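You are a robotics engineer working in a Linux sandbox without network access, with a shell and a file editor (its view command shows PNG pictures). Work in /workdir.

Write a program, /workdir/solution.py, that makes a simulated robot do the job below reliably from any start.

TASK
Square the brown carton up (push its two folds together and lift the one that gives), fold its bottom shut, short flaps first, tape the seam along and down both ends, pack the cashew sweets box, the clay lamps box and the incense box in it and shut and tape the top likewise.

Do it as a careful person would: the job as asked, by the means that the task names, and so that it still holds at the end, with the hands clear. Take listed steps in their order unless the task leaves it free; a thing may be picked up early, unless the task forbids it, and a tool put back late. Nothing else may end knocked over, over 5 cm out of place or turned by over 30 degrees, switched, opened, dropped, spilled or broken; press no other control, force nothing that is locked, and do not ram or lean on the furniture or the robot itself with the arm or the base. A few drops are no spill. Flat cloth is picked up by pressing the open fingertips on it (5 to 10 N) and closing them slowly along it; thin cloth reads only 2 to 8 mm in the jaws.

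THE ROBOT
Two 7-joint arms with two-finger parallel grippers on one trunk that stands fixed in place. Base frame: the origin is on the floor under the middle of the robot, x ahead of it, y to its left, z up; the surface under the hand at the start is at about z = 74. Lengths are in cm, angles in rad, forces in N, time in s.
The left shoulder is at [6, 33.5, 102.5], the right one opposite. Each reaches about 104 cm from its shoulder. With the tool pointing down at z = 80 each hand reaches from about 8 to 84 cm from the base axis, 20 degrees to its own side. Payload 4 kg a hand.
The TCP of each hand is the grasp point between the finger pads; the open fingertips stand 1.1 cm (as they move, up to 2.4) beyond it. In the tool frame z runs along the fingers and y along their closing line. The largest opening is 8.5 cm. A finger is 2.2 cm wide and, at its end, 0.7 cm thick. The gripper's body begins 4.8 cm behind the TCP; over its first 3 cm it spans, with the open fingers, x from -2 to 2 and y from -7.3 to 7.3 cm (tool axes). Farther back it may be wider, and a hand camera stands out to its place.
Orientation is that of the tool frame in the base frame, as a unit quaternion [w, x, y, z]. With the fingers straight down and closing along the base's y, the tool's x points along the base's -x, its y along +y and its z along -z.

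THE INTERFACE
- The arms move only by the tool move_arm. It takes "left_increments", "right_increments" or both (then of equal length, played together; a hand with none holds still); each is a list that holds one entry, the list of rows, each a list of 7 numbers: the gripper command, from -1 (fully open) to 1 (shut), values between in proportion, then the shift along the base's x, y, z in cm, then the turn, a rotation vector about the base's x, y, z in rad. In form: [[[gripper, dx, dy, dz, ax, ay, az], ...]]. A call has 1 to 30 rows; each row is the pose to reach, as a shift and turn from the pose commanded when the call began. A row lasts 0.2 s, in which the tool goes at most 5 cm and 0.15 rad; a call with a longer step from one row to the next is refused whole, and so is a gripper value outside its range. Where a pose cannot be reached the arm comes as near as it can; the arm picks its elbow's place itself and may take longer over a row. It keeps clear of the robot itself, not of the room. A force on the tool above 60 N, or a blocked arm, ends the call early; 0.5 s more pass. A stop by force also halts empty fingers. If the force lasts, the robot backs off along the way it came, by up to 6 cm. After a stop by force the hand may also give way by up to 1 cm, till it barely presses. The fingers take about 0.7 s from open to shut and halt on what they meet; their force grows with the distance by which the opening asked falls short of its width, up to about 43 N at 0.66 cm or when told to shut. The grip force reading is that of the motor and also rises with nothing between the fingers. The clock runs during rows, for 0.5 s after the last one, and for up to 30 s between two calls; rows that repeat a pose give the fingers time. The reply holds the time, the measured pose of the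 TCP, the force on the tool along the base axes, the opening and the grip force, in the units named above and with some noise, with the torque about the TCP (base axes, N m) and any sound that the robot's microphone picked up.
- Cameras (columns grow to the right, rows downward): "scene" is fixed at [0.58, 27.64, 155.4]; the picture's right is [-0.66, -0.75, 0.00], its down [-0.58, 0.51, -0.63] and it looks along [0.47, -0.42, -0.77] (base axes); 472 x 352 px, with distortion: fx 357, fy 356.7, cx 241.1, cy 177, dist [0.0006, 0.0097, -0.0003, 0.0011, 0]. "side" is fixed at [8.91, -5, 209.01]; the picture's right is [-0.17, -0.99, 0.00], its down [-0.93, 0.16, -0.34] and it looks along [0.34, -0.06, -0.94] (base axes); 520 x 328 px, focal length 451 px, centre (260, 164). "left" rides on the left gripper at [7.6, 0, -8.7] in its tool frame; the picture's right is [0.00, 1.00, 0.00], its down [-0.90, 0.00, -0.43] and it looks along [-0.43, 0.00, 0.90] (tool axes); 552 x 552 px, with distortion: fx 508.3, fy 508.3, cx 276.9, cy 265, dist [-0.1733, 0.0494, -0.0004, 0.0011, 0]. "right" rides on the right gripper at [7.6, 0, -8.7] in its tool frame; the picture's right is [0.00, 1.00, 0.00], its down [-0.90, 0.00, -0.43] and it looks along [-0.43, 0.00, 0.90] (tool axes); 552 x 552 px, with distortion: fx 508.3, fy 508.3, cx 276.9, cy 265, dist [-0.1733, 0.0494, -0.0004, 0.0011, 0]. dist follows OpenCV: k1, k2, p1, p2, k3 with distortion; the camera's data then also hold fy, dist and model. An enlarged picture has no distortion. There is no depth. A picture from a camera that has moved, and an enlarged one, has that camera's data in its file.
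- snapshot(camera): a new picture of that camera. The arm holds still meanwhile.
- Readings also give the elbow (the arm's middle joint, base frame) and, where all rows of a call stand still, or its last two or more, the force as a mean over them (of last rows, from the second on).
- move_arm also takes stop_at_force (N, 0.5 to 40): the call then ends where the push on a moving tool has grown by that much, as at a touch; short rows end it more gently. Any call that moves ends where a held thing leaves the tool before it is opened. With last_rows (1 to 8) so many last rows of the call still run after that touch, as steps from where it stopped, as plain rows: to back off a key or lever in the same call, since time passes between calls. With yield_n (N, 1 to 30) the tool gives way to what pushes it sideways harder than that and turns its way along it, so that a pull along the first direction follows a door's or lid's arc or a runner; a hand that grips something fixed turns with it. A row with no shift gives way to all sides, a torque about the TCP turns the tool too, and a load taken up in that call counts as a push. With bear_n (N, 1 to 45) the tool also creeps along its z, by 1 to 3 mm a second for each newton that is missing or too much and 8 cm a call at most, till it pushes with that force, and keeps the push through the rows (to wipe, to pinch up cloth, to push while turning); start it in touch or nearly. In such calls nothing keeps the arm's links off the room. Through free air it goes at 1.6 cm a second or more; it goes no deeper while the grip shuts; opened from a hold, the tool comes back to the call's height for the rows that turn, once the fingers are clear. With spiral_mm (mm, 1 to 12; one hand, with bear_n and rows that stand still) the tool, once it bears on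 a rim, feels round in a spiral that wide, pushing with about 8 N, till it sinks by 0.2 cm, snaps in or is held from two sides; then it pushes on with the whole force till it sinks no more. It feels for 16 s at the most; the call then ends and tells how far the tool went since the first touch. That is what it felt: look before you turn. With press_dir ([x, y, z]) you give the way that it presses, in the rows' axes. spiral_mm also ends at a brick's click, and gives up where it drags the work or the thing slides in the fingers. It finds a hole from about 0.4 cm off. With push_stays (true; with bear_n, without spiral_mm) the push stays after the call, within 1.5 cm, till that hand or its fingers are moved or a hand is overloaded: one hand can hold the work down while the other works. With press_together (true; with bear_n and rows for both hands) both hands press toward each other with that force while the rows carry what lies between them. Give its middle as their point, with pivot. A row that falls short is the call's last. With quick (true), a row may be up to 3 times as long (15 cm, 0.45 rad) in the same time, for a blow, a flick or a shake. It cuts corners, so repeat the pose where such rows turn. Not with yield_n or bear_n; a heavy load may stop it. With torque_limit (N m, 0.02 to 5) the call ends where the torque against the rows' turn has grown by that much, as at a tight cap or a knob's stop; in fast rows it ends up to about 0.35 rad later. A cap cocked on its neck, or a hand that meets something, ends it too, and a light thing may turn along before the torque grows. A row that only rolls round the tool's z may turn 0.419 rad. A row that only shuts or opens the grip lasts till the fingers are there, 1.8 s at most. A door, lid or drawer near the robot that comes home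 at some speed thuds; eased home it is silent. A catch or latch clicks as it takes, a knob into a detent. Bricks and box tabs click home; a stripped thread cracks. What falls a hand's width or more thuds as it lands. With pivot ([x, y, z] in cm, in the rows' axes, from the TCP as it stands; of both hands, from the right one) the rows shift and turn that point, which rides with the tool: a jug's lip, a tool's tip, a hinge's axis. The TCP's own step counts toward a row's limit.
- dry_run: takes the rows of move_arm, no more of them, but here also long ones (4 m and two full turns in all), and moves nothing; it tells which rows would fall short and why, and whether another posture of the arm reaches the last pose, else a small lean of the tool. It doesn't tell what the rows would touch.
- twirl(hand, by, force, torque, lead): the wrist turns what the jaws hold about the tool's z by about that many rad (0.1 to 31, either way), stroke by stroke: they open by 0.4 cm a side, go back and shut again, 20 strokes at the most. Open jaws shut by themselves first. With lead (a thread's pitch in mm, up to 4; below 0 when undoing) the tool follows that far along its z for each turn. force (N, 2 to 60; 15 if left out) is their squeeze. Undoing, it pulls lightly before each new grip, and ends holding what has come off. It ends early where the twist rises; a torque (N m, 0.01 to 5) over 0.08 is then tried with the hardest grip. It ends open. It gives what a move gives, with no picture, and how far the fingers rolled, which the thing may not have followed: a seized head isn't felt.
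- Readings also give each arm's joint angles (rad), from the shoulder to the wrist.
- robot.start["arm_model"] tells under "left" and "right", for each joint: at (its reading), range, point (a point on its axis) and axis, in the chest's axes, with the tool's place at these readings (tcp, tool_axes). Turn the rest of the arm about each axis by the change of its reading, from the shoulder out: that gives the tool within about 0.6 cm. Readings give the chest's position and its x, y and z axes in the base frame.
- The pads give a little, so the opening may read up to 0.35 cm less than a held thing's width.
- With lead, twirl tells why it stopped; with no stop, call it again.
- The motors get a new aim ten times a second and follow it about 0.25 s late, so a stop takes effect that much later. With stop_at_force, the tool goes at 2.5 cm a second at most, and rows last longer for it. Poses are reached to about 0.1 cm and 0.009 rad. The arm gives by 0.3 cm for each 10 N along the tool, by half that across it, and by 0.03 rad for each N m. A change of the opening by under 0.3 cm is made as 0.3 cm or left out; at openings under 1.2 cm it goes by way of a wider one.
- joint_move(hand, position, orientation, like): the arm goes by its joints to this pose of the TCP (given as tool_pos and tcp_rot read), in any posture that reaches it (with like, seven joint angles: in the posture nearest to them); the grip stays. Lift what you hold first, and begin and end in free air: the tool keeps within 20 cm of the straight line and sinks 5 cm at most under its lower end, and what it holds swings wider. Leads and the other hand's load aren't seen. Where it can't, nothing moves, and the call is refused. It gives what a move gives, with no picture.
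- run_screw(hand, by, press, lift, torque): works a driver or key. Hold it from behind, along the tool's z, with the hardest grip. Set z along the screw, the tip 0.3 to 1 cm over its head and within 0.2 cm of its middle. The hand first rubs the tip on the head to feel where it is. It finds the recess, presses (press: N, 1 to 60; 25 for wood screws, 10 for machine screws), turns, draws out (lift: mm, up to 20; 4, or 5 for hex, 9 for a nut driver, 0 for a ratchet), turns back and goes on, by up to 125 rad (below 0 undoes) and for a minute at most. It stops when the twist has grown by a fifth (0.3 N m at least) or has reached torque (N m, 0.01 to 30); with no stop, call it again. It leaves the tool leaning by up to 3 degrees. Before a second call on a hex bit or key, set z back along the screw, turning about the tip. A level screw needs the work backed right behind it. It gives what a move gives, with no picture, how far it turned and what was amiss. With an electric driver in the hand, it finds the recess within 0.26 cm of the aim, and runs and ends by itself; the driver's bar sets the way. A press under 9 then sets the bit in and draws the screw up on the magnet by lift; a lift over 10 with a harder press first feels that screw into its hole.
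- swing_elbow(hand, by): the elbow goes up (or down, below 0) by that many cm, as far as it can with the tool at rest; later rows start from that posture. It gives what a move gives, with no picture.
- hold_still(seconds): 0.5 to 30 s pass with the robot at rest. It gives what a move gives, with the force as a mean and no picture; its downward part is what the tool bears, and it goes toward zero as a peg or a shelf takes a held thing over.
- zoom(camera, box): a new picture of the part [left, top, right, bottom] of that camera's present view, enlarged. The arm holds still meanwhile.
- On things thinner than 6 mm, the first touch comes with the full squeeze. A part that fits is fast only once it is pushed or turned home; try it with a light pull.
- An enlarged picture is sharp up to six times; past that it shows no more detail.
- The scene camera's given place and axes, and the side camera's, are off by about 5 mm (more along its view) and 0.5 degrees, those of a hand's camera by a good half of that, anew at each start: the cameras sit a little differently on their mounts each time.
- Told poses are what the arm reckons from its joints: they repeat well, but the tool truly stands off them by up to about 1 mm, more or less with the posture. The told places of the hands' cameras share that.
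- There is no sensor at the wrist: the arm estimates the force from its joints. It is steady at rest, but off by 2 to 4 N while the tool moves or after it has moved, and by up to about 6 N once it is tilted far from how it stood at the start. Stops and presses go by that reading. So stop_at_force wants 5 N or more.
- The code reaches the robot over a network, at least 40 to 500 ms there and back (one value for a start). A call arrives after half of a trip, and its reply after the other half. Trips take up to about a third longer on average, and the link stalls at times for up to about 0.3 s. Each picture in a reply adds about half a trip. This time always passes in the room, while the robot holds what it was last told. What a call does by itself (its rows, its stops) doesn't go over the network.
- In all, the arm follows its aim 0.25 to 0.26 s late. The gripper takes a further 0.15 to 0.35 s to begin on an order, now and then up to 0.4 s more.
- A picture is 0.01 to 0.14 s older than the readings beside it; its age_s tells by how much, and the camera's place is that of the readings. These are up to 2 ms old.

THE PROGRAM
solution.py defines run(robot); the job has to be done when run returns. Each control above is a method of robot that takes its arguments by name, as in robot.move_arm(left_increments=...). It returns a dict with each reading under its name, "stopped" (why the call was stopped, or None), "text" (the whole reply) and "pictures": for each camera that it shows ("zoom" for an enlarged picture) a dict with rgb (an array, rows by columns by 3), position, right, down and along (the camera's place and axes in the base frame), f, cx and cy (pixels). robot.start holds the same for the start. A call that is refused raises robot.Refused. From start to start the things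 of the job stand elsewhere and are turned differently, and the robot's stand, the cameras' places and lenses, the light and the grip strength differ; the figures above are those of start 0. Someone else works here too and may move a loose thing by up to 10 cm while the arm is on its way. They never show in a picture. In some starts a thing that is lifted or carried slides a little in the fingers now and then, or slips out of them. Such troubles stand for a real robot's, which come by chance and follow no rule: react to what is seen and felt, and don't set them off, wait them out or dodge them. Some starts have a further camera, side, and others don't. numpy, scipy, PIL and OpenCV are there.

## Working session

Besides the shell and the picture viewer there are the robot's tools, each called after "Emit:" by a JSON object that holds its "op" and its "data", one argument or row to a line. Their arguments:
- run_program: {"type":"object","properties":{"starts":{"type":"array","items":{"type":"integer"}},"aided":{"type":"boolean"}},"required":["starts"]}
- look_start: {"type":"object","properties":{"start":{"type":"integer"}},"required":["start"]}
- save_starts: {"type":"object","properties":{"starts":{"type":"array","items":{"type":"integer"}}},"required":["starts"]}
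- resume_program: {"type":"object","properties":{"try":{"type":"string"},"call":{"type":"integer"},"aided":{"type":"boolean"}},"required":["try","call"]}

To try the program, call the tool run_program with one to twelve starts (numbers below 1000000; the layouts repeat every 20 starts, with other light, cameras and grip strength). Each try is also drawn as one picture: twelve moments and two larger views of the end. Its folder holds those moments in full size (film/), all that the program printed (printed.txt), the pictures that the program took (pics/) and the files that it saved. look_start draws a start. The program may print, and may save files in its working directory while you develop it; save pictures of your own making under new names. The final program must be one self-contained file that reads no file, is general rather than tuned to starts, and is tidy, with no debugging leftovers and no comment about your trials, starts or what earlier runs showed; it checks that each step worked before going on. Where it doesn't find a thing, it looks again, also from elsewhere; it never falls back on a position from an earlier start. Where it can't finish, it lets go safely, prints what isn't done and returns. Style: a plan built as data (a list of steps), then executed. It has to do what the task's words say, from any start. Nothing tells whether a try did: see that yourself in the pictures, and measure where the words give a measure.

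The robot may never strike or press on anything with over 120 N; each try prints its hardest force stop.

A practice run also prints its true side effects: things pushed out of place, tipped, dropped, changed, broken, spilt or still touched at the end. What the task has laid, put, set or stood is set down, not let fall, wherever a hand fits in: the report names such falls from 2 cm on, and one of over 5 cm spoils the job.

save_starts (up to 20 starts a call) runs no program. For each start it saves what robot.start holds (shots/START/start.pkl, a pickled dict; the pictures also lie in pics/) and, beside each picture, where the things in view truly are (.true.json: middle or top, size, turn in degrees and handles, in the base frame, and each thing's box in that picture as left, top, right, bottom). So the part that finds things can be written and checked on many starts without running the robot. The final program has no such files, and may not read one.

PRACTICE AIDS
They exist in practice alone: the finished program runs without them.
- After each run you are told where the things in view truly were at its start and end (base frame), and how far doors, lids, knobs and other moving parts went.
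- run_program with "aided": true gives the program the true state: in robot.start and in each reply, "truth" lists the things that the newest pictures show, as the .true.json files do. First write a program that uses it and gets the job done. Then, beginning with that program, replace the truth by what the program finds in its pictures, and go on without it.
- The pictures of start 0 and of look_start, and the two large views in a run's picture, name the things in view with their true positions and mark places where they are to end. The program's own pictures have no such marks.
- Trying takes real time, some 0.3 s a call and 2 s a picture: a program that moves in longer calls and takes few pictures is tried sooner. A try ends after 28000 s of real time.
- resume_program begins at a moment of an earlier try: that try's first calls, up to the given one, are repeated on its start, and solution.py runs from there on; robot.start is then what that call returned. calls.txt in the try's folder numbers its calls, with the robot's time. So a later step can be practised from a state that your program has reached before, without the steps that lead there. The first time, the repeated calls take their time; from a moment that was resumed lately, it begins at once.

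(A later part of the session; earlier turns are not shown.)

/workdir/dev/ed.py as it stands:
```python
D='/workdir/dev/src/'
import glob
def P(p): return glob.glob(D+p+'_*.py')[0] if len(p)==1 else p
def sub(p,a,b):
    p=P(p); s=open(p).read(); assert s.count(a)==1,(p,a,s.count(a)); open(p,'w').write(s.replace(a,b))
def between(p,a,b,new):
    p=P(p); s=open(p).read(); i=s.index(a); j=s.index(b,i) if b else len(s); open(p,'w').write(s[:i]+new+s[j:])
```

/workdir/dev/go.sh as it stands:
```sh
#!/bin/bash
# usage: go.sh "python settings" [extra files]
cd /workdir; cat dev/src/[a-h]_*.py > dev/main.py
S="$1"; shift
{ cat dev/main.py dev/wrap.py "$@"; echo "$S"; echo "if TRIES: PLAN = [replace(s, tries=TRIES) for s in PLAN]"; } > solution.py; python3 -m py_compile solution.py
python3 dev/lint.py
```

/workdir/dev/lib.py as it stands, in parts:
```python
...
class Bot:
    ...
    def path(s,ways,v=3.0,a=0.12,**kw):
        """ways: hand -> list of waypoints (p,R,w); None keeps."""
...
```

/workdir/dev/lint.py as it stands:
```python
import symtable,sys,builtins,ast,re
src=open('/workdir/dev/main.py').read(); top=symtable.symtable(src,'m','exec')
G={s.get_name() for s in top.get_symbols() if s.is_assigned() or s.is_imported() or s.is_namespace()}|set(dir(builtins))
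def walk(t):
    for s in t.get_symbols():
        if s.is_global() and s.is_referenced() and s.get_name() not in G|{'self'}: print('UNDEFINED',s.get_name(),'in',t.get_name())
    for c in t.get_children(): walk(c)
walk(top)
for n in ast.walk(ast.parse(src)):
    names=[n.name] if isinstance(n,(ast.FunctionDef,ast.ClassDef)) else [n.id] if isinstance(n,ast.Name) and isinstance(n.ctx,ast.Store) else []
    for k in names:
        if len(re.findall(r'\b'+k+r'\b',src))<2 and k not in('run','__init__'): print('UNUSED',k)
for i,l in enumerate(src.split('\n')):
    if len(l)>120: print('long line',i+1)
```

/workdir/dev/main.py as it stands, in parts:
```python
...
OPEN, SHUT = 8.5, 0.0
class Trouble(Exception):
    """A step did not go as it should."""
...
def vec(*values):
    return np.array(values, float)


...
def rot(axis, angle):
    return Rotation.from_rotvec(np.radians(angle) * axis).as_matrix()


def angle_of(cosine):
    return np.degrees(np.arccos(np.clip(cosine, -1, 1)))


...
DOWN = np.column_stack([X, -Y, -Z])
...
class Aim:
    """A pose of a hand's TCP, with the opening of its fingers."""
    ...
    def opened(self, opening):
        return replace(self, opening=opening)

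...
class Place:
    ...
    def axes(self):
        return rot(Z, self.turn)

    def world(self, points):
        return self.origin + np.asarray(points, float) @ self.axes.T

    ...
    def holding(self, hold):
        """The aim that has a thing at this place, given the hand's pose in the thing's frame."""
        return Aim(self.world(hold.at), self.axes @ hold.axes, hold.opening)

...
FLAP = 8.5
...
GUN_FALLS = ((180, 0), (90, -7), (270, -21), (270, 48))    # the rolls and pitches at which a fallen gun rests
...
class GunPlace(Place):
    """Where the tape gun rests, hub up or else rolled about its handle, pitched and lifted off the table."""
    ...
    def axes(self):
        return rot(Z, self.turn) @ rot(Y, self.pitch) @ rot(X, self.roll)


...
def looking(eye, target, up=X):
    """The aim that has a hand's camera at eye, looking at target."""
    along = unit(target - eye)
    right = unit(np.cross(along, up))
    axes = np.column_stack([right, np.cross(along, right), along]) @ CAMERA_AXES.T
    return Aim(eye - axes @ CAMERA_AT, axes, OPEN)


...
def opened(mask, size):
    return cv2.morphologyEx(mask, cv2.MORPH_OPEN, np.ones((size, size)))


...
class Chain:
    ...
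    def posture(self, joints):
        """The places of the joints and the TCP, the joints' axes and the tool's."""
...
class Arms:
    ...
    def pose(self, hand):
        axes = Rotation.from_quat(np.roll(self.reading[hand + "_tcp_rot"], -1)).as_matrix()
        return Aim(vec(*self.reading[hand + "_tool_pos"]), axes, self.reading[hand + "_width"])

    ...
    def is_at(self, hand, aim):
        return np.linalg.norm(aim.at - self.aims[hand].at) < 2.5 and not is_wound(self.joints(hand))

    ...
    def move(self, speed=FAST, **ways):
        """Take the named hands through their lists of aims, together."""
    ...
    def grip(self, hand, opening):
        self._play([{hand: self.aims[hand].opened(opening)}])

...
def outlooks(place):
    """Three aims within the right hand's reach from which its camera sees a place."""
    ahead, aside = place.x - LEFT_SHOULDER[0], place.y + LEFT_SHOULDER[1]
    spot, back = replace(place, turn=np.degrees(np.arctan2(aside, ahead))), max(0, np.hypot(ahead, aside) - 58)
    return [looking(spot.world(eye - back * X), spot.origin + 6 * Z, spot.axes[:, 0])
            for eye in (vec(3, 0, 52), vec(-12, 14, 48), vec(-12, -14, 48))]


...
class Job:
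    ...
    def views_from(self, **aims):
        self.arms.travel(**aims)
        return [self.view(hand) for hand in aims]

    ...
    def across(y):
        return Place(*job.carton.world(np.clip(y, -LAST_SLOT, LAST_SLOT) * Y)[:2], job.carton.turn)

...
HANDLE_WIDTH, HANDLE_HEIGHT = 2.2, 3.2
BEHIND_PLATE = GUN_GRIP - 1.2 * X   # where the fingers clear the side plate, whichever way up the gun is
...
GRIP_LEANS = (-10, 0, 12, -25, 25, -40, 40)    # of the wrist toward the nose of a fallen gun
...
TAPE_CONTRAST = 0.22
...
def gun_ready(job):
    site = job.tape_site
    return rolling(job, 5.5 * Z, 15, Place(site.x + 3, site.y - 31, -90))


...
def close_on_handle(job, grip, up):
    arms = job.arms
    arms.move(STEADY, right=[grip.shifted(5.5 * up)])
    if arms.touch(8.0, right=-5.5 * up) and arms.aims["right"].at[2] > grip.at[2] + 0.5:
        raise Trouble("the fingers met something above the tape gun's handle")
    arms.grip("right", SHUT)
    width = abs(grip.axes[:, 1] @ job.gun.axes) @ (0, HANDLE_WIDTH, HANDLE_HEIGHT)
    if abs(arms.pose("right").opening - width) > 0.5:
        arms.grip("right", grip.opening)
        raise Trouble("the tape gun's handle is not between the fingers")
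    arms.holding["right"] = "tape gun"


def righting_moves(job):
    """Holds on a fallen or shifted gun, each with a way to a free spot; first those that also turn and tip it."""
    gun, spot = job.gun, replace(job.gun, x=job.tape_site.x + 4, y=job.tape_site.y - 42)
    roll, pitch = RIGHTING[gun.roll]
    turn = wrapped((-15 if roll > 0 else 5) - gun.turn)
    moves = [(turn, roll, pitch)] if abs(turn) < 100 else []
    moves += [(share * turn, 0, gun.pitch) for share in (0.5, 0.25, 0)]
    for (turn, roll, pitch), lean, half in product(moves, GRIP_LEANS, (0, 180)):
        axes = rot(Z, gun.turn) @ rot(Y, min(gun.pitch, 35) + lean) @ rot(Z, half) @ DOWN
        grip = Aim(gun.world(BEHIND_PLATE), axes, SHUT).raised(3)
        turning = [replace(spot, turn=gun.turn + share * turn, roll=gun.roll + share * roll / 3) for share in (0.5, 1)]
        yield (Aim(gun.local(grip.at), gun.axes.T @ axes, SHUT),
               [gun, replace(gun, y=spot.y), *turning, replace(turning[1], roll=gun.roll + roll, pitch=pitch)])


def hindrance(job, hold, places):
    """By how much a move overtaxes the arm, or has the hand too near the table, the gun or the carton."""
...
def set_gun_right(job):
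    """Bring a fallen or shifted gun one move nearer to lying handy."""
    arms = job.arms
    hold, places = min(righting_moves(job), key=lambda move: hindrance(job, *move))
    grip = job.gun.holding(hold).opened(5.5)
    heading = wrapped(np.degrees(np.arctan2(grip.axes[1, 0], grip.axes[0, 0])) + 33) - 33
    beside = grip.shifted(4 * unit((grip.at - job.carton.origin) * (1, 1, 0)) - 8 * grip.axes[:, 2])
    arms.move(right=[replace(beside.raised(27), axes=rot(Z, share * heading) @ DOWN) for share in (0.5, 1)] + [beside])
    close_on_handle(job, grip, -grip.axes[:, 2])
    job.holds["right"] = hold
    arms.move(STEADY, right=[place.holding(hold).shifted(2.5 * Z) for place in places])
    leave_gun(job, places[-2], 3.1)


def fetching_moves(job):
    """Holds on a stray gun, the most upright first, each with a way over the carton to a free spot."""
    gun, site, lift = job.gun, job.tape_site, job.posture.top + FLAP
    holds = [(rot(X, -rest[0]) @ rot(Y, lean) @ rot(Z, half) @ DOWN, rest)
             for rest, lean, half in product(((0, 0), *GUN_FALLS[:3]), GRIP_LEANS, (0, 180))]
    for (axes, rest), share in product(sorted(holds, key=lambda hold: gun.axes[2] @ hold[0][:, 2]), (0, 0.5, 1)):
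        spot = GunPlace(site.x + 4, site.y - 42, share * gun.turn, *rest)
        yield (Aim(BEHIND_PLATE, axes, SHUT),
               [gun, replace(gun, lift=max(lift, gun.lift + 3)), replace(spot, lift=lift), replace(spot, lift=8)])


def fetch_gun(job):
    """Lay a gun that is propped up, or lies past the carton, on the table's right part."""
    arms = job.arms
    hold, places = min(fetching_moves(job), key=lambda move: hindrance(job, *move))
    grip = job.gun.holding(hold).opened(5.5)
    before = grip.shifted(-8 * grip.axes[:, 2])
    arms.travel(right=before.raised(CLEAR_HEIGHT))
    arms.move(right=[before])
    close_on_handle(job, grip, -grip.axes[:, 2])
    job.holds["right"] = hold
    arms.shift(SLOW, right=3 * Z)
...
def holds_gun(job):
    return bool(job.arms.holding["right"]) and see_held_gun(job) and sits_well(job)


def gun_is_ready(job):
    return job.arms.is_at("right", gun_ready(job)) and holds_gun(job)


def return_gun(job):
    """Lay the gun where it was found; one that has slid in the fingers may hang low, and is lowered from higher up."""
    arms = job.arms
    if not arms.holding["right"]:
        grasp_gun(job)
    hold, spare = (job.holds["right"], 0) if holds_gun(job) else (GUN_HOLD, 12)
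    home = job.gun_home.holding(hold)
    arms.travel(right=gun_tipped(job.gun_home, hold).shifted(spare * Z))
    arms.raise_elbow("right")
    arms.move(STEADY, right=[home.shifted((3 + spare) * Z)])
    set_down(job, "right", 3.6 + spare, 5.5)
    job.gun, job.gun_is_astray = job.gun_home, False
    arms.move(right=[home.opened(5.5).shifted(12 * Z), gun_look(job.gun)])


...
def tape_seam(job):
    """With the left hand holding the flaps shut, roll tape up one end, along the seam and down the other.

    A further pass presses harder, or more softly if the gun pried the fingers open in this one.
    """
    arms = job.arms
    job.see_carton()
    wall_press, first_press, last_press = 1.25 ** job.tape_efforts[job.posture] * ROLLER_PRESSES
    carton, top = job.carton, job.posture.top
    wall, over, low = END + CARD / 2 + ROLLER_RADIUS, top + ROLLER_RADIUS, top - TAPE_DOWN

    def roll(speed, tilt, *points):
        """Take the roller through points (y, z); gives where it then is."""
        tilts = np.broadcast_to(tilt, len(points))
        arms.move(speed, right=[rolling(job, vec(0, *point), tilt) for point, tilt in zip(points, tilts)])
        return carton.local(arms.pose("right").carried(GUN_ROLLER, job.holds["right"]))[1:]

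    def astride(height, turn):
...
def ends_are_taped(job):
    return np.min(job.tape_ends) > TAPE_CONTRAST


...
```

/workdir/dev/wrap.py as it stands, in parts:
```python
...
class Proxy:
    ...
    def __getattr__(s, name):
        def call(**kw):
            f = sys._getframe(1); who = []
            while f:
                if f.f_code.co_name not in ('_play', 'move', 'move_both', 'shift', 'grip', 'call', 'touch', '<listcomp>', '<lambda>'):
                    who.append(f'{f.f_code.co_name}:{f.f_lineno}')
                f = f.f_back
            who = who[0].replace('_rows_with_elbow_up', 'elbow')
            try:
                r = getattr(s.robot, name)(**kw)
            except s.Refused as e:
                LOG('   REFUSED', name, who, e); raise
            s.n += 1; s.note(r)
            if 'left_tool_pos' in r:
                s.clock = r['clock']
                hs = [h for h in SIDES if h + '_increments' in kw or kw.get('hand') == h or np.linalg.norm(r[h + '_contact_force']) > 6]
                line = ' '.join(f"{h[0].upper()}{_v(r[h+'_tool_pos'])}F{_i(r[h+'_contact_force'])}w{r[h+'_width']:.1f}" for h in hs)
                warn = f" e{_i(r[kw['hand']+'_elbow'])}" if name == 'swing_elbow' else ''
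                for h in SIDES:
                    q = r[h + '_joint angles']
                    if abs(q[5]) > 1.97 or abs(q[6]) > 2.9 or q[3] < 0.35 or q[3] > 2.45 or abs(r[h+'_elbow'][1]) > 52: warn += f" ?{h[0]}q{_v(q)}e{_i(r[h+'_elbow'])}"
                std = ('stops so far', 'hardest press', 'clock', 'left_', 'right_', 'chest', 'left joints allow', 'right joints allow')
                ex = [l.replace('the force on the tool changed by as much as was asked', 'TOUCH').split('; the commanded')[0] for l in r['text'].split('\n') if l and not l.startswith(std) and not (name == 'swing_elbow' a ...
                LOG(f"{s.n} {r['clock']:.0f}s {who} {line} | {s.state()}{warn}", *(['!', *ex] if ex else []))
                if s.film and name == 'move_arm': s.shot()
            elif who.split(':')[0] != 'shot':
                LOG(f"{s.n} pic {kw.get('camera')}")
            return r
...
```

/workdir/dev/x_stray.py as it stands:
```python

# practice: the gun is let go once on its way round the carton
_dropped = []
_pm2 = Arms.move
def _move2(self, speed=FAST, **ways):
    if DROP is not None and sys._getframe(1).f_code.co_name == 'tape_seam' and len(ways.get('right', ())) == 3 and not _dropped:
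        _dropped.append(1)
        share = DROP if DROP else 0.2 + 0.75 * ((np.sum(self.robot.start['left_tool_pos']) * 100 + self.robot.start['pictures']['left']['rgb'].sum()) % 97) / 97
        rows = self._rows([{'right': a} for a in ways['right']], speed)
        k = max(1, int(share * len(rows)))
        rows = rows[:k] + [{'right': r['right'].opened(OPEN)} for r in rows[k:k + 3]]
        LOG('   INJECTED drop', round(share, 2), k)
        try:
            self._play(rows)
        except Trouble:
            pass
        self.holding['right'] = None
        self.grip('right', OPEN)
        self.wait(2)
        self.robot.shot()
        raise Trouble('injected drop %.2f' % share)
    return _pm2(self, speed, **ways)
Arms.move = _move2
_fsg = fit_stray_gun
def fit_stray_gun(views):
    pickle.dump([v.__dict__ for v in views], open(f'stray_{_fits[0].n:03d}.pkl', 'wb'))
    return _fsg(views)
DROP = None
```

View /workdir/runs/092_start157/film.png

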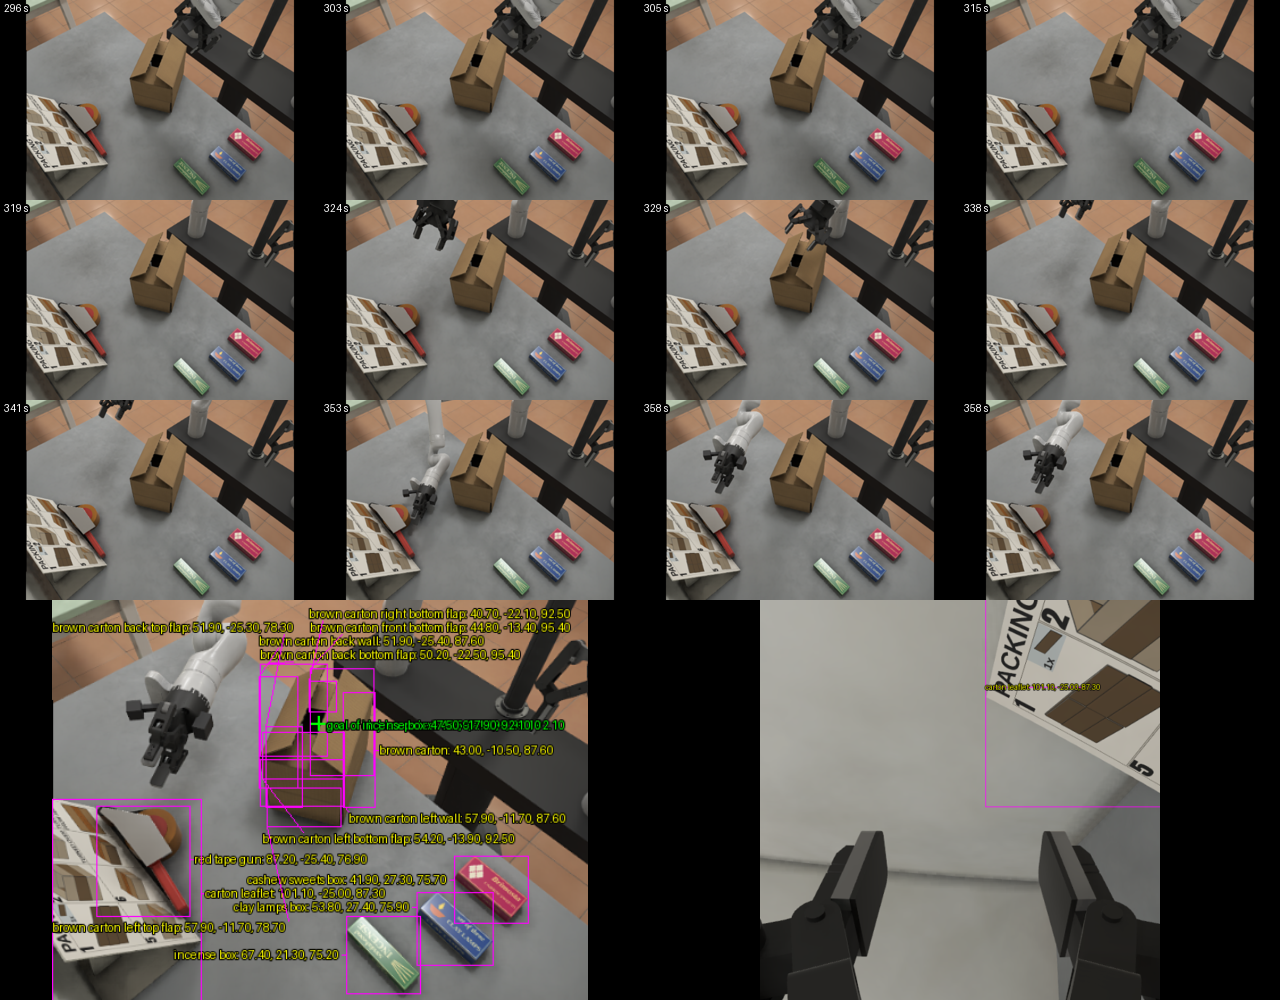

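```bash
cd /workdir; sed -n 80,400p dev/src/e_boxes.py
```

```text
    ahead, left, _ = job.carton.local(start.origin)
    axes = rot(Z, -45 * np.sign(ahead) if job.posture and left < END + 1 else 0) @ outward(1, 28)
    arms.move(left=[start.aim(height * Z, axes) for height in (28, 9)])
    if arms.touch(6.0, left=-7.8 * Z):
        arms.shift(SLOW, left=-0.2 * Z)
        arms.shift(STEADY / 2, left=goal.origin - start.origin)
    arms.shift(FAST, left=20 * Z)


def look_closely(job, name):
    """Bring the left hand above a box and see just where it lies, with room to grip it."""
    arms = job.arms
    for _ in range(5):
        box = job.boxes[name]
        if not hand_room(job, name):
            drag_clear(job, name)
            job.see_boxes(job.boxes)
            continue
        aim = box_look(box, easiest_lean(box_look, box))
        arms.move(left=[aim.shifted(np.clip(arms.aims["left"].at[2] - aim.at[2], 0, 12) * Z), aim])
        if not job.find_box(name, [job.view("left")]):
            job.see_boxes(job.boxes)
        elif job.boxes[name].place.distance(box.place) < 2 and abs(job.boxes[name].place.turn - box.place.turn) < 20:
            return job.boxes[name]
    raise Trouble(f"the {name} is not where it was seen")


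def take_box(job, name):
    box = look_closely(job, name)
    return grip_box(job, name, box, box_hold(box.size, easiest_lean(box_grip, box)))


def inner_hold(job, name):
    """A hold on a box in the carton for which the hand fits between the walls, if there is one."""
    box = job.packed[name]
    for further_back in np.arange(0, 1.8, 0.2):
        hold = box_hold(box.size).shifted(-further_back * X)
        outline = job.carton.local(box.place.world(hold.at + HAND_OUTLINE))
        if (abs(outline[:, :2]) < (FLANK - CARD / 2, END - CARD / 2)).all():
            return hold
    return None


def retake_box(job, name):
    """Grip a box that has fallen into the carton, perhaps onto another; if that fails, it stays as it lies."""
    box = job.packed[name]
    under = [other.size[2] for key, other in job.packed.items() if key != name and box.nears(other, -1.5)]
    job.settled.add(name)
    marks = grip_box(job, name, box, inner_hold(job, name), OVER_FLAPS, FLOOR + max(under, default=0))
    job.settled.remove(name)
    job.boxes[name] = job.packed.pop(name)
    return marks


def is_in_place(view, name, box):
    """Whether a close view shows a box where it was; its level is fitted too, for the error of the camera's height."""
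    def shape(values):
        return [Place(*values[:3]).world(box_block(box.size) + values[3] * Z)]

    values, match = fit([view], name, shape, (*astuple(box.place), 0), (0.5, 0.5, 3, 0.3))
    return match > 0.4 and Place(*values[:3]).distance(box.place) < 1.0


def grip_box(job, name, box, hold, drop=3.5, level=0.0):
    """Come down on a box and grip it; gives the features of the print on its top, with their places in its frame."""
    arms, grip, hold = job.arms, box.place.holding(hold).shifted(level * Z), hold.opened(box.size[1] - 0.5)
    arms.move(left=[grip.shifted((drop + 2.5) * Z), grip.shifted(drop * Z)])
    if arms.touch(left=-drop * Z) and arms.aims["left"].at[2] > grip.at[2] + 0.8:
        raise Trouble(f"the fingers met something above the {name}")
    view = job.view("left")
    if name not in job.packed and not is_in_place(view, name, box):
        raise Trouble(f"the {name} is not between the fingers")
    arms.grip("left", hold.opening)
    if arms.pose("left").opening < hold.opening + 0.08:
        arms.grip("left", grip.opening)
        raise Trouble(f"the fingers missed the {name}")
    arms.holding["left"], job.holds["left"] = name, hold
    pixels, looks = view.features()
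    points = box.place.local(view.on_level(pixels, level + box.size[2])) - level * Z
    on_top = (abs(points[:, :2]) < np.divide(box.size[:2], 2) - 0.3).all(1)
    return points[on_top], looks[on_top]


def see_held_box(job, points, looks):
    """Measure by the features of its print how a box has slid in the fingers; a blank face tells nothing."""
    pose, hold, view = job.arms.pose("left"), job.holds["left"], job.view("left")
    pixels, seen = view.features()
    if min(len(looks), len(seen)) < LEAST_FEATURES:
        return
    old, new = np.transpose([(pair.queryIdx, pair.trainIdx)
                             for pair in cv2.BFMatcher(crossCheck=True).match(looks, seen)])

    def misses(slide):
        return (view.pixels(pose.carried(points[old], hold.slid(*slide))) - pixels[new]).ravel()

    slide = np.zeros(5)
    for slack in (30, 8, 2):
        slide = least_squares(misses, slide, loss="cauchy", f_scale=slack).x
    if (abs(misses(slide)).reshape(-1, 2) < 3).all(1).sum() > LEAST_FEATURES:
        job.holds["left"] = hold.slid(*slide * (1, 0, 1, 1, 0))


def set_down(job, hand, drop, opening):
    """Lower what a hand holds till it stands, and let go of it."""
    arms = job.arms
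    arms.touch(6.0, **{hand: -drop * Z})
    arms.holding[hand] = None
    arms.grip(hand, opening)


def put_box(job, place=None):
    """Carry the held box level to a free place on the table, or else to where it lay, and leave it there."""
    arms, name = job.arms, job.arms.holding["left"]
    place = place or free_place(job, name) or job.boxes[name].place
    here, there = arms.aims["left"], place.holding(job.holds["left"])
    level = max(here.at[2], there.at[2] + CARRY_HEIGHT)
    arms.move(STEADY, left=[aim.shifted((level - aim.at[2]) * Z) for aim in (here, there)] + [there.shifted(3 * Z)])
    set_down(job, "left", 3.4, there.opening + 2.3)
    job.boxes[name] = replace(job.boxes[name], place=place)
    arms.shift(FAST, left=8 * Z)


def back_off(job):
    """Draw both hands up, clear of the work, and put a held box down."""
    arms = job.arms
    arms.move(STEADY, **{hand: [aim.raised(CLEAR_HEIGHT)] for hand, aim in arms.aims.items()})
    if arms.holding["left"]:
        put_box(job)


def park_right_hand(job):
    job.arms.travel(right=overlook(job.site, -1, 34))


def clearing_move(job, names):
    """A box and its new place: one of these boxes, or else another whose move makes room for one of them."""
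    for name in sorted(names, key=lambda name: (hand_room(job, name), job.boxes[name].place.y), reverse=True):
        for place in free_places(job, name):
            return name, place
    trial = copy(job)
    for other, box in job.boxes.items():
        for place in list(free_places(job, other))[::-3]:
            trial.boxes = {**job.boxes, other: replace(box, place=place)}
            if free_place(trial, names[0]):
                return other, place
    raise Trouble(f"there is no free place for the {names[0]}")


def clear_site(job):
    """Move the boxes that are in the way, or hard to get at, to free places on the left."""
    park_right_hand(job)
    for _ in BOXES:
        names = [name for name, box in job.boxes.items() if not is_handy(job, name, box)]
        if names:
            name, place = clearing_move(job, names)
            take_box(job, name)
            put_box(job, place)


def site_is_clear(job):
    job.see_boxes(BOXES)
    return all(is_handy(job, name, box) for name, box in job.boxes.items())


def berth(job, name, slot):
    """The place across the carton's floor nearest a slot, or else one on a packed box, and the most height there."""
    def across(y):
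        return Place(*job.carton.world(np.clip(y, -LAST_SLOT, LAST_SLOT) * Y)[:2], job.carton.turn)

    length, width, height = job.boxes[name].size
    for y in sorted(np.linspace(-LAST_SLOT, LAST_SLOT, 47), key=lambda y: abs(y - slot)):
        if not any(Box(across(y), (length, width, 0)).nears(other, 1.6) for other in job.packed.values()):
            return across(y), FLOOR + 1.6
    middles = [job.carton.local(other.place.origin)[1] for other in job.packed.values()]
    return across(min(middles, key=abs)), CEILING - height


def pack(job, name, slot):
    """Set a box down in the carton, if there is room so far left of its middle."""
    arms = job.arms
    park_right_hand(job)
    marks = retake_box(job, name) if name in job.packed else take_box(job, name)
    if abs(lean_of(job.holds["left"])) > 1:
        put_box(job)
        marks = take_box(job, name)
    (goal, highest), hold = berth(job, name, slot), job.holds["left"]
    there, play = goal.holding(hold), FLANK - 0.6 - job.boxes[name].size[0] / 2
    arms.move(STEADY, left=[aim.shifted(OVER_FLAPS * Z) for aim in (arms.aims["left"], there)])
    see_held_box(job, *marks)
    along, _, sag = job.holds["left"].at - hold.at
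    if abs(along) > play or abs(lean_of(job.holds["left"])) > 12:
        raise Trouble(f"the {name} has slid in the fingers")
    arms.touch(6.0, left=-OVER_FLAPS * Z)
    if arms.aims["left"].at[2] > there.at[2] + sag + highest:
        raise Trouble(f"the {name} does not go down into the carton")
    job.settled.add(name)
    arms.holding["left"] = None
    arms.grip("left", hold.opening + 1.4)
    arms.shift(STEADY, left=OVER_FLAPS * Z)


def lean_of(hold):
    return np.degrees(np.arcsin(hold.axes[0, 2]))


def see_contents(job):
    views = job.views_from(left=above(job.carton, 50))
    if not job.find_carton(views, [(UPRIGHT, UNFOLDED)]):
        job.see_carton()
        views = job.views_from(left=above(job.carton, 50))
    for name, box in {**job.boxes, **job.packed}.items():
        for x, y, turn in list(views[0].blobs(name, FLOOR + box.size[2], 10, 1.5))[:1]:
            if (abs(job.carton.local(Place(x, y).origin)[:2]) < (FLANK - 1, END - 1)).all():
                job.packed[name] = replace(box, place=Place(x, y, wrapped(turn, 180)))
                job.boxes.pop(name, None)


def is_packed(job, name):
    """Whether a box lies in the carton, and has been set down there if the hand can get at it."""
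    see_contents(job)
    if name not in job.packed:
        job.see_boxes(job.boxes)
    return name in job.packed and (name in job.settled or not inner_hold(job, name))


def stroke_aside(job, name):
    """Where along the carton a push begins and ends that makes room beside a box; None if there is no more to gain."""
    right, *_, left = sorted(job.carton.local(job.packed[name].footprint())[:, 1])
    return (left + 2.1, left - right + 1.6 - END) if left < -0.6 and right > 1.6 - END else None


def slide_aside(job, name):
    """Push a packed box to the right end of the carton, where the open hand would not fit."""
    arms, stroke = job.arms, stroke_aside(job, name)
    if stroke:
        start, end = (job.carton.aim(vec(0, y, FLOOR + 1.4), outward(1, 0), 4.0) for y in stroke)
        arms.move(left=[start.shifted(21 * Z)] * 3)
        arms.move(STEADY, left=[start.shifted(5 * Z)])
        if arms.touch(8.0, left=-5 * Z):
            raise Trouble(f"the fingers do not go down beside the {name}")
        arms.move(SLOW, left=[end, end.shifted(unit(start.at - end.at))])
        arms.shift(STEADY, left=21 * Z)


def is_aside(job, name):
    see_contents(job)
    return not stroke_aside(job, name)
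```

```bash
cd /workdir; cat dev/src/f_carton.py
```

```text
# ---------------------------------------------------------------- the carton

SQUEEZE, PINCH = 18.0, 0.4
LYING_FLAT = 2.0      # the angle of the flat carton's short walls
OVERFOLD = 131.0      # the walls spring back to square from about here
SQUARE_LEAN, FLAT_LEAN = 6, 78    # walls count as square below the one and as lying flat above the other
CREASED = 42, 66      # a long flap that was held flat springs back to between these folds
LEANING_IN = 20


def flat_site(job):
    return Place(job.site.x, job.site.y + END - FOLD)


def lay_straight(job):
    """Slide the flat carton to the work site under two fingertips."""
    arms = job.arms
    job.see_flat_carton()
    start = job.carton
    goal = replace(flat_site(job), turn=start.turn - np.clip(start.turn, -90, 90))
    spot = 10 * rot(Z, -(start.turn + goal.turn) / 2) @ Y

    def on(place, side, height):
        return Place(*place.world(side * spot)[:2]).aim(height * Z, rot(X, -side * 15) @ DOWN)

    arms.move_both(FAST, lambda side: [on(start, side, 10), on(start, side, 2.2)])
    for hand in SIDES:
        if not arms.touch(**{hand: -2.5 * Z}):
            raise Trouble("the fingertips do not meet the flat carton")
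    heights = {side: arms.pose(hand).tip[2] - TABLE - 7 / DOWN_STIFFNESS for hand, side in SIDES.items()}
    arms.move_both(STEADY / 2, lambda side: [on(place, side, heights[side])
                                             for place in [start, start] + start.way_to(goal) + [goal]])
    arms.move_both(STEADY, lambda side: [on(goal, side, 6)])
    job.carton = goal


def lies_straight(job):
    job.see_flat_carton()
    return job.carton.distance(flat_site(job)) < 1.8 and abs(job.carton.turn) < 4


def rising_wall(angle):
    """From the lower to the upper edge of a short wall that has swung up so far, in the carton's frame."""
    return END_WALL * rot(X, -angle) @ -Y


def square_up(job):
    """Push the two folds together, lift the right one and swing it over past square."""
    arms, flat = job.arms, job.carton
    leftward = flat.axes[:, 1]
    arms.move_both(FAST, lambda side: [flat.aim(vec(0, side * (FOLD + 1.7), height), DOWN) for height in (12, 1.8)])
    for hand in SIDES:
        if not arms.touch(**{hand: -2.6 * Z}) or arms.pose(hand).tip[2] > TABLE + 0.3:
            raise Trouble("the fingertips do not reach the table beside the folds")
    arms.shift(SLOW, left=-0.2 * Z, right=0.3 * Z + leftward)
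    for _ in range(6):
        missing = SQUEEZE + arms.force("right") @ leftward
        if missing < 3:
            break
        arms.shift(CREEP, right=missing / SIDE_STIFFNESS * leftward)
    else:
        raise Trouble("the folds are not between the hands")
    holds = {hand: (flat.local(arms.pose(hand).tip), flat.local(arms.aims[hand].tip)) for hand in SIDES}
    swing_walls(job, flat, holds, LYING_FLAT)


def square_again(job):
    """Swing walls that have sprung back too far over once more."""
    if abs(job.skew) >= SQUARE_LEAN:
        tube, angle = job.carton, 90 + job.skew
        flat = Place(*tube.world((END - FOLD) * Y - rising_wall(angle) / 2)[:2], tube.turn)
        left, right = vec(0, FOLD + 0.8, 0), vec(0, -FOLD - 1.3, 0.3)
        holds = {"left": (left, left - 0.5 * Y), "right": (right, right + 0.7 * Y)}
        swing_walls(job, flat, holds, 0.8 * angle)


def swing_walls(job, flat, holds, start):
    """Stop the left fold and swing the right one over; holds has each fingertip's place and aim on the flat carton."""
    arms, leftward, lifted = job.arms, flat.axes[:, 1], max(start, 40)

    def eased(hand, angle, preload):
        measured, aimed = holds[hand]
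        return aimed + np.interp(angle, [24, 40], [0, 1]) * (measured + preload - aimed)

    def pushing(angle):
        """The right fingers lean out at first, since the fold gives to a push on its lower edge."""
        preload = vec(0, np.interp(angle, [90, 115], [0.45, 0.15]), np.interp(angle, [50, 100], [-0.1, -0.45]))
        swing = rising_wall(angle) - rising_wall(LYING_FLAT)
        lean, contact = rot(X, np.interp(angle, [5, 16, 24, 50], [0, 30, 30, 0])), vec(0, 0.7, 0.4)
        return flat.aim(eased("right", angle, preload) + swing + contact - lean @ contact, lean @ DOWN)

    def stopping(angle, away=np.zeros(3)):
        share = np.interp(angle, [32, 76], [0, 1])
        lean = rot(Z, -share * np.interp(flat.x, [38, 48], [25, 0])) @ rot(X, -50 * share)
        return flat.aim(eased("left", angle, -0.35 * Y) + 0.6 * share * Z + away, lean @ DOWN)

    def swing_up(speed, angles, rise=0.0):
        arms.move(speed, left=[stopping(angle) for angle in angles],
                  right=[pushing(angle).shifted(rise * Z) for angle in angles])

    def bear_on_edge():
        """The step behind the right fingertips has to hold the carton down once the left hand leaves."""
        rises = [0.7, 0.9, 1.1]
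        while arms.force("right")[2] < 3.5:
            if not rises:
                raise Trouble("the right fingers do not bear on the carton's edge")
            swing_up(STEADY, [*sweep(100, 56, 3), *sweep(56, 96, 3)], rises.pop(0))
            swing_up(SLOW, [100])

    if start > LYING_FLAT:
        arms.move(left=[stopping(35, 14 * Y + 22 * Z), stopping(start, 2 * Y + 0.3 * Z)],
                  right=[pushing(start).shifted(height * Z - 2 * leftward) for height in (12, 0)])
    swing_up(SLOW, sweep(start, lifted, 1.5))
    if -arms.force("right") @ leftward > SQUEEZE + 3:
        raise Trouble("the right fold does not give")
    swing_up(STEADY, sweep(lifted, 100, 4))
    bear_on_edge()
    arms.move(left=[stopping(70, 3 * Y + Z), stopping(50, 9 * Y + 10 * Z), stopping(35, 14 * Y + 22 * Z)])
    arms.move(STEADY, right=[pushing(angle) for angle in sweep(100, OVERFOLD, 3)])
    arms.wait(8)
    arms.move(STEADY, right=[pushing(angle).shifted(np.interp(angle, [110, OVERFOLD], [0.8, 0]) * Z)
                             for angle in sweep(OVERFOLD, 88, 4)])
    arms.shift(STEADY, right=6 * Z)
    job.carton = Place(*flat.world((FOLD - END) * Y)[:2], flat.turn)


def leans_less_than(job, angle):
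    job.see_carton((TUBE, UNFOLDED))
    return abs(job.skew) < angle


def clamp(job, hold, leftward):
    """Bring both hands in on two opposite walls; hold(side, gap) gives their aims. Gives the gap reached."""
    arms, gap = job.arms, -0.5
    for _ in range(5):
        arms.move_both(SLOW, lambda side: [hold(side, gap)])
        if abs(arms.squeeze(leftward) - 10) < 3:
            return gap
        gap -= (10 - arms.squeeze(leftward)) / SIDE_STIFFNESS
    raise Trouble("the carton is not between the hands")


def let_go(job):
    """Set the carton down if the hands carry it, and part them before they are drawn up."""
    arms = job.arms
    left, right = (arms.pose(hand).tip for hand in SIDES)
    leftward, drop = unit((left - right) * (1, 1, 0)), min(left[2], right[2]) - TABLE - 4
    try:
        if drop > 0 and arms.squeeze(leftward) > 5:
            arms.touch(5.0, left=-drop * Z, right=-drop * Z)
        if arms.aims["right"].opening == PINCH:
            arms.grip("right", 4)
        arms.shift(SLOW, left=5 * leftward, right=-5 * leftward)
    finally:
        back_off(job)


def tumble(job, posture, way):
    """Hold the carton by its short walls and roll it a quarter turn, away from the robot or toward it."""
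    arms, start = job.arms, job.carton
    back = np.interp(start.x, [38, 51], [-15, -50])
    first = back if way > 0 else back + 90
    offset = 1.3 * X if posture == UPRIGHT else np.zeros(3)

    def hold(side, gap, height=job.posture.waist, angle=0.0, pitch=None):
        share, pitch = angle / 90, pitch or first + way * angle
        place = Place(*((1 - share) * vec(start.x, start.y, start.turn) + share * vec(job.site.x, job.site.y, 0)))
        tip = rot(Y, way * angle) @ offset + vec(0, side * (END + 0.7 + gap), height)
        return place.aim(tip, rot(Y, pitch) @ outward(side, 55), 4.0)

    arms.move_both(FAST, lambda side: [hold(side, 6, 26, 0, 10), hold(side, 2)])
    gap = clamp(job, hold, start.axes[:, 1])
    high = np.hypot(TUBE.depth, TUBE.waist) + 1.2
    arms.move_both(STEADY, lambda side: [hold(side, gap, high, angle) for angle in [0, *sweep(0, 90, 6)]]
                   + [hold(side, gap, posture.waist + 1.0, 90)])
    arms.touch(5.0, left=-1.8 * Z, right=-1.8 * Z)
    arms.shift(SLOW, left=2 * Y, right=-2 * Y)
    arms.move_both(FAST, lambda side: [hold(side, 6, 26, 90, 10)])
    job.carton = job.site


def rests(job, state):
    job.see_carton(state)
    return (job.posture, job.flaps) == state and job.carton.distance(job.site) < 6 and abs(job.carton.turn) < 12


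def press_down(job, aim, force):
    """Bring the left fingertips down on the carton's top and bear on it."""
    arms = job.arms
    arms.move(SLOW, left=[aim.shifted(-0.3 * Z)])
    for _ in range(6):
        missing = force - arms.force("left")[2]
        if abs(missing) < 4:
            return
        arms.shift(CREEP, left=-missing / DOWN_STIFFNESS * Z)
    raise Trouble("the left hand finds no top to bear on")


def on_flap(job, out, fold, radius, off):
    along, face = flap_axes(out, fold)
    return job.posture.waist * Z + hinge(out) + radius * along + off * face


def pushing_flap(job, side, out, fold, away=np.zeros(3)):
    axes = outward(side, 32)
    off = CARD / 2 + abs(flap_axes(out, fold)[1] @ axes[:, :2]) @ (0.95, 0.7)
    radius, along = (6.5, 3.5 * side - 5.5) if out[0] else (5.5, 0)
    return job.carton.aim(on_flap(job, out, fold, radius, off) + along * Y + away, axes)


def fold_all_flaps(job):
    """Fold both short flaps, keep them down with the left hand, then fold the long ones."""
    arms, carton, pushing = job.arms, job.carton, partial(pushing_flap, job)

    def straddling(fold, radius=6.0, away=np.zeros(3)):
        tip = on_flap(job, Y, fold, radius, 0.3) + vec(-1.5, -OPEN / 2, 0) + away
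        return carton.aim(tip, rot(Y, -13) @ DOWN, OPEN)

    def pinching(fold, opening, back=0.0):
        """A push on one long flap alone would shift the carton, so the first is turned by its edge."""
        axes = rot(Y, -fold) @ outward(-1, 72)
        return carton.aim(on_flap(job, X, fold, 5.4, 0) - (END - 3.4) * Y - back * axes[:, 2], axes, opening)

    edge = END - OPEN / 2
    arms.move(left=[straddling(0, away=3 * Y + 8 * Z), straddling(0, away=2 * Y)],
              right=[pushing(-1, -Y, 0, 8 * Z - 5 * Y), pushing(-1, -Y, 0, -2 * Y)])
    folds = [0, *sweep(0, 88, 7)]
    arms.move(STEADY, left=[straddling(fold) for fold in folds] + [straddling(88), straddling(88, edge)],
              right=[pushing(-1, -Y, fold) for fold in folds + [100]])
    arms.move(SLOW, left=[straddling(95, edge)])
    arms.move(right=[pushing(-1, -Y, 100, 6 * Z - 9 * Y), pinching(0, 4, 7), pinching(0, 4)])
    arms.grip("right", PINCH)
    arms.move(STEADY, right=[pinching(fold, PINCH) for fold in sweep(0, 68, 4)])
    arms.move(STEADY, left=[straddling(95, edge, vec(-1.5, 0, 6))])
    arms.move(left=[straddling(95, edge, vec(-2, 0, 12)), pushing(1, -X, 0, 6 * Z - 2 * X), pushing(1, -X, 0, -2 * X)])
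    arms.move(STEADY, left=[pushing(1, -X, fold) for fold in [0, *sweep(0, 88, 6)]])
    press_down(job, pushing(1, -X, 90), 14)
    arms.move(STEADY, right=[pinching(fold, 2) for fold in sweep(68, 35)] + [pinching(35, 2, 6)])
    arms.move(right=[pushing(-1, X, 20, vec(2, -6, 2)), pushing(-1, X, 20, X)])
    arms.move(STEADY, right=[pushing(-1, X, fold) for fold in sweep(20, 92, 6)])


def fold_long_flaps(job):
    """Push the long flaps down, first one that leans in already, so that its hand steadies the carton."""
    for hand, side in sorted(SIDES.items(), reverse=bool(job.folds[3] < LEANING_IN)):
        out = -side * X
        job.arms.move(**{hand: [pushing_flap(job, side, out, 0, 2 * out + height * Z) for height in (6, 0)]})
        job.arms.move(STEADY, **{hand: [pushing_flap(job, side, out, fold) for fold in sweep(0, 95, 6)]})


def fold_flaps(job):
    """Fold the flaps that are still to be folded, and hold the long ones down till they are creased."""
    if job.flaps == TENTED and max(job.folds[2:]) > LEANING_IN:
        fold_long_flaps(job)
    else:
        fold_all_flaps(job)
    job.arms.wait(4)
    job.arms.move_both(STEADY, lambda side: [pushing_flap(job, side, -side * X, fold) for fold in sweep(90, 30, 10)]
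                       + [pushing_flap(job, side, -side * X, 30, 5 * Z + side * 3 * Y)])


def flaps_are_folded(job):
    job.see_carton((job.posture, TENTED))
    return min(job.folds) > CREASED[0] and max(job.folds[2:]) < CREASED[1]


def swivel(job, to_tape):
    """Hold the carton by its long walls and turn it to the taping site, or back to the work site."""
    arms, start = job.arms, job.carton
    goal = job.tape_site if to_tape else job.site

    def hold(side, gap, lift=0.0, place=start):
        tip = vec(-side * (FLANK + 1.15 + gap), 0, job.posture.waist + 1.0 + lift)
        return place.aim(tip, rot(Y, -side * 12) @ rot(X, -side * 20) @ DOWN, 6.0)

    arms.move_both(FAST, lambda side: [hold(side, 2.5, 14), hold(side, 2)])
    gap = clamp(job, hold, -start.axes[:, 0])
    arms.move_both(STEADY, lambda side: [hold(side, gap, 0.9, place) for place in [start] + start.way_to(goal)])
    arms.move_both(SLOW, lambda side: [hold(side, gap, 0, goal)] * 2 + [hold(side, 2, 0, goal)])
    arms.move_both(FAST, lambda side: [hold(side, 2.5, 14, goal)])
    job.carton = goal


def is_ready_to_tape(job):
    job.see_carton((job.posture, TENTED))
    return min(job.folds) > 30 and job.carton.distance(job.tape_site) < 2.5 \
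        and abs(job.carton.turn - job.tape_site.turn) < 5
```

```bash
cd /workdir; cat > /tmp/e3.py <<'EOF'
import sys; sys.path.insert(0,'/workdir/dev')
from ed import *
sub('d','''max(0, np.hypot(ahead, aside) - 58)
    return [looking(spot.world(eye - back * X), spot.origin + 6 * Z, spot.axes[:, 0])
            for eye in (vec(3, 0, 52), vec(-12, 14, 48), vec(-12, -14, 48))]''','''max(0, np.hypot(ahead, aside) - 66)
    return [looking(spot.world(eye - back * X), spot.world(6 * Z - 0.6 * back * X), spot.axes[:, 0])
            for eye in (vec(5, 0, 50), vec(-7, 14, 48), vec(-7, -14, 48))]''')
sub('g','''    width = abs(grip.axes[:, 1] @ job.gun.axes) @ (0, HANDLE_WIDTH, HANDLE_HEIGHT)
    if abs(arms.pose("right").opening - width) > 0.5:
''','''    across, widths = abs(grip.axes[:, 1] @ job.gun.axes), vec(0, HANDLE_WIDTH, HANDLE_HEIGHT)
    if not widths[across.argmax()] - 0.5 < arms.pose("right").opening < widths @ across + 0.5:
''')
sub('g','''def righting_moves(job):''','''def free_spot(job, turn=0.0, roll=0.0, pitch=0.0):
    return GunPlace(job.tape_site.x + 4, job.tape_site.y - 42, turn, roll, pitch)


def righting_moves(job):''')
sub('g','''job.gun, replace(job.gun, x=job.tape_site.x + 4, y=job.tape_site.y - 42)''','''job.gun, free_spot(job, pitch=job.gun.pitch)''')
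between('g','def fetching_moves','''    grip = job.gun.holding(hold).opened(5.5)
    before''','''def fetching_moves(job):
    """Holds on a stray gun, the squarest and most upright first, each with a way over the carton to a free spot."""
    gun, lift, moves = job.gun, job.posture.top + FLAP, []
    rests = [(0, 0), *GUN_FALLS[:3]]
    for (roll, pitch), askew, lean, half, share in product(rests, range(-30, 31, 15), GRIP_LEANS, (0, 180), (0, 0.5)):
        hold = Aim(BEHIND_PLATE, rot(X, -roll - askew) @ rot(Y, lean) @ rot(Z, half) @ DOWN, SHUT)
        spot = free_spot(job, share * gun.turn, roll + askew, pitch)
        way = [gun, replace(gun, lift=max(lift, gun.lift + 3)), replace(spot, lift=lift), replace(spot, lift=8)]
        slant = angle_of(-gun.holding(hold).axes[2, 2])
        if slant < 50:
            moves.append((slant + 2 * abs(askew), hold, way))
    return [move[1:] for move in sorted(moves, key=lambda move: move[0])]


def fetch_gun(job):
    """Lay a gun that is propped up, or lies past the carton, on the table's right part."""
    arms = job.arms
    hold, places = min(fetching_moves(job), key=lambda move: hindrance(job, *move), default=(None, None))
    if not hold or hindrance(job, hold, places) > 1:
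        raise Trouble("the tape gun lies out of reach")
''')
sub('g','''    return job.arms.is_at("right", gun_ready(job)) and holds_gun(job)''','''    return holds_gun(job) and job.arms.is_at("right", gun_ready(job))''')
sub('g','''    home = job.gun_home.holding(hold)
''','''    job.gun_home = job.gun_home or free_spot(job)
    home = job.gun_home.holding(hold)
''')
sub('g','''    carton, top = job.carton, job.posture.top
    views = job.views_from(**{hand: looking''','''    carton, top, job.tape_ends = job.carton, job.posture.top, None
    views = job.views_from(**{hand: looking''')
sub('g','''    return np.min(job.tape_ends) > TAPE_CONTRAST''','''    return bool(job.tape_ends) and np.min(job.tape_ends) > TAPE_CONTRAST''')
sub('/workdir/dev/wrap.py',"('_play', 'move', ","('_play', 'move', '_move2', ")
EOF
python3 /tmp/e3.py; dev/go.sh "LAST=8; RESUME='/workdir/dev/state157.pkl'; TRIES=2; FILM=(8,)" dev/x_stray.py
```

```text
(no output)
```

Emit:
{"op": "resume_program", "data": {
  "try": "090_start157",
  "call": 146,
  "aided": true
}}

```text
start 157: the program ran to its end; ended at 371 s after 64 calls; force stops 0; side effects: none; picture: runs/093_start157/film.png
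truly, at the start (base frame, cm): brown carton middle [49.0, -5.1, 74.2], turned -75.0 degrees; cashew sweets box middle [41.8, 17.9, 75.7], turned 112.0 degrees; brown carton inside top [44.7, -6.3, 82.8], turned -75.0 degrees; clay lamps box middle [54.8, 19.9, 75.9], turned -116.0 degrees; incense box middle [67.8, 20.6, 75.2], turned -56.0 degrees; brown carton back wall middle [53.4, -21.5, 75.2], turned to 178.0 degrees (shut 90.0, open 0.0); brown carton back bottom flap middle [44.4, -23.9, 75.2], turned to 0.0 degrees (shut 90.0, open 0.0); brown carton back top flap middle [62.5, -19.0, 75.2], turned to 0.0 degrees (shut 90.0, open 0.0); brown carton front bottom flap middle [39.9, -7.5, 74.2], turned to 0.0 degrees (shut 90.0, open 0.0); brown carton left wall middle [48.1, -1.7, 74.9], turned to 2.0 degrees (shut 90.0, open 0.0); brown carton left bottom flap middle [39.4, -4.1, 74.9], turned to 0.0 degrees (shut 90.0, open 0.0); brown carton front top flap middle [58.1, -2.6, 74.2], turned to 0.0 degrees (shut 90.0, open 0.0); brown carton left top flap middle [56.8, 0.6, 74.9], turned to 0.0 degrees (shut 90.0, open 0.0); red tape gun middle [53.9, -50.6, 76.9], turned 10.0 degrees; carton leaflet middle [90.0, -24.6, 87.3], turned -95.0 degrees
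truly, at the end (base frame, cm): brown carton middle [43.0, -10.5, 87.6], turned -149.0 degrees; cashew sweets box middle [41.9, 27.3, 75.7], turned 90.0 degrees; brown carton inside top [47.5, -17.9, 92.1], turned -149.0 degrees; clay lamps box middle [53.8, 27.4, 75.9], turned 90.0 degrees; incense box middle [67.4, 21.3, 75.2], turned -90.0 degrees; brown carton back bottom flap middle [50.2, -22.5, 95.4], turned to 51.8 degrees (shut 90.0, open 0.0); brown carton back wall middle [51.9, -25.4, 87.6], turned to 90.3 degrees (shut 90.0, open 0.0); brown carton left bottom flap middle [54.2, -13.9, 92.5], turned to 87.6 degrees (shut 90.0, open 0.0); brown carton left wall middle [57.9, -11.7, 87.6], turned to 89.7 degrees (shut 90.0, open 0.0); brown carton front bottom flap middle [44.8, -13.4, 95.4], turned to 51.9 degrees (shut 90.0, open 0.0); brown carton right bottom flap middle [40.7, -22.1, 92.5], turned to 87.6 degrees (shut 90.0, open 0.0); brown carton back top flap middle [51.9, -25.3, 78.3], turned to 1.3 degrees (shut 90.0, open 0.0); brown carton right wall middle [37.1, -24.3, 87.6], turned to 89.7 degrees (shut 90.0, open 0.0); brown carton left top flap middle [57.9, -11.7, 78.7], turned to -0.0 degrees (shut 90.0, open 0.0); red tape gun middle [84.6, -22.7, 76.7], turned -94.0 degrees; carton leaflet middle [98.7, -24.9, 87.3], turned -89.0 degrees
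truly, parts that move: brown carton back wall turns from 90 (shut) to 0 (open) degrees: 178 at the start, 90.3 to 178 on the way, 90.3 at the end; brown carton back bottom flap turns from 90 (shut) to 0 (open) degrees: 0 at the start, 0 to 51.8 on the way, 51.8 at the end; brown carton back top flap turns from 90 (shut) to 0 (open) degrees: 0 at the start, 0 to 1.3 on the way, 1.3 at the end; brown carton front bottom flap turns from 90 (shut) to 0 (open) degrees: 0 at the start, 0 to 51.9 on the way, 51.9 at the end; brown carton left wall turns from 90 (shut) to 0 (open) degrees: 2 at the start, 2 to 89.7 on the way, 89.7 at the end; brown carton left bottom flap turns from 90 (shut) to 0 (open) degrees: 0 at the start, 0 to 87.6 on the way, 87.6 at the end; brown carton front top flap turns from 90 (shut) to 0 (open) degrees: 0 at the start, -0.2 to 0 on the way, -0.2 at the end; brown carton left top flap turns from 90 (shut) to 0 (open) degrees: 0 at the start, 0 to 0 on the way, -0 at the end
take the tape gun for the bottom: the tape gun lies out of reach
take the tape gun for the bottom: the tape gun lies out of reach
FAILED step 8 take the tape gun for the bottom at call 210, 370.2 s
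```

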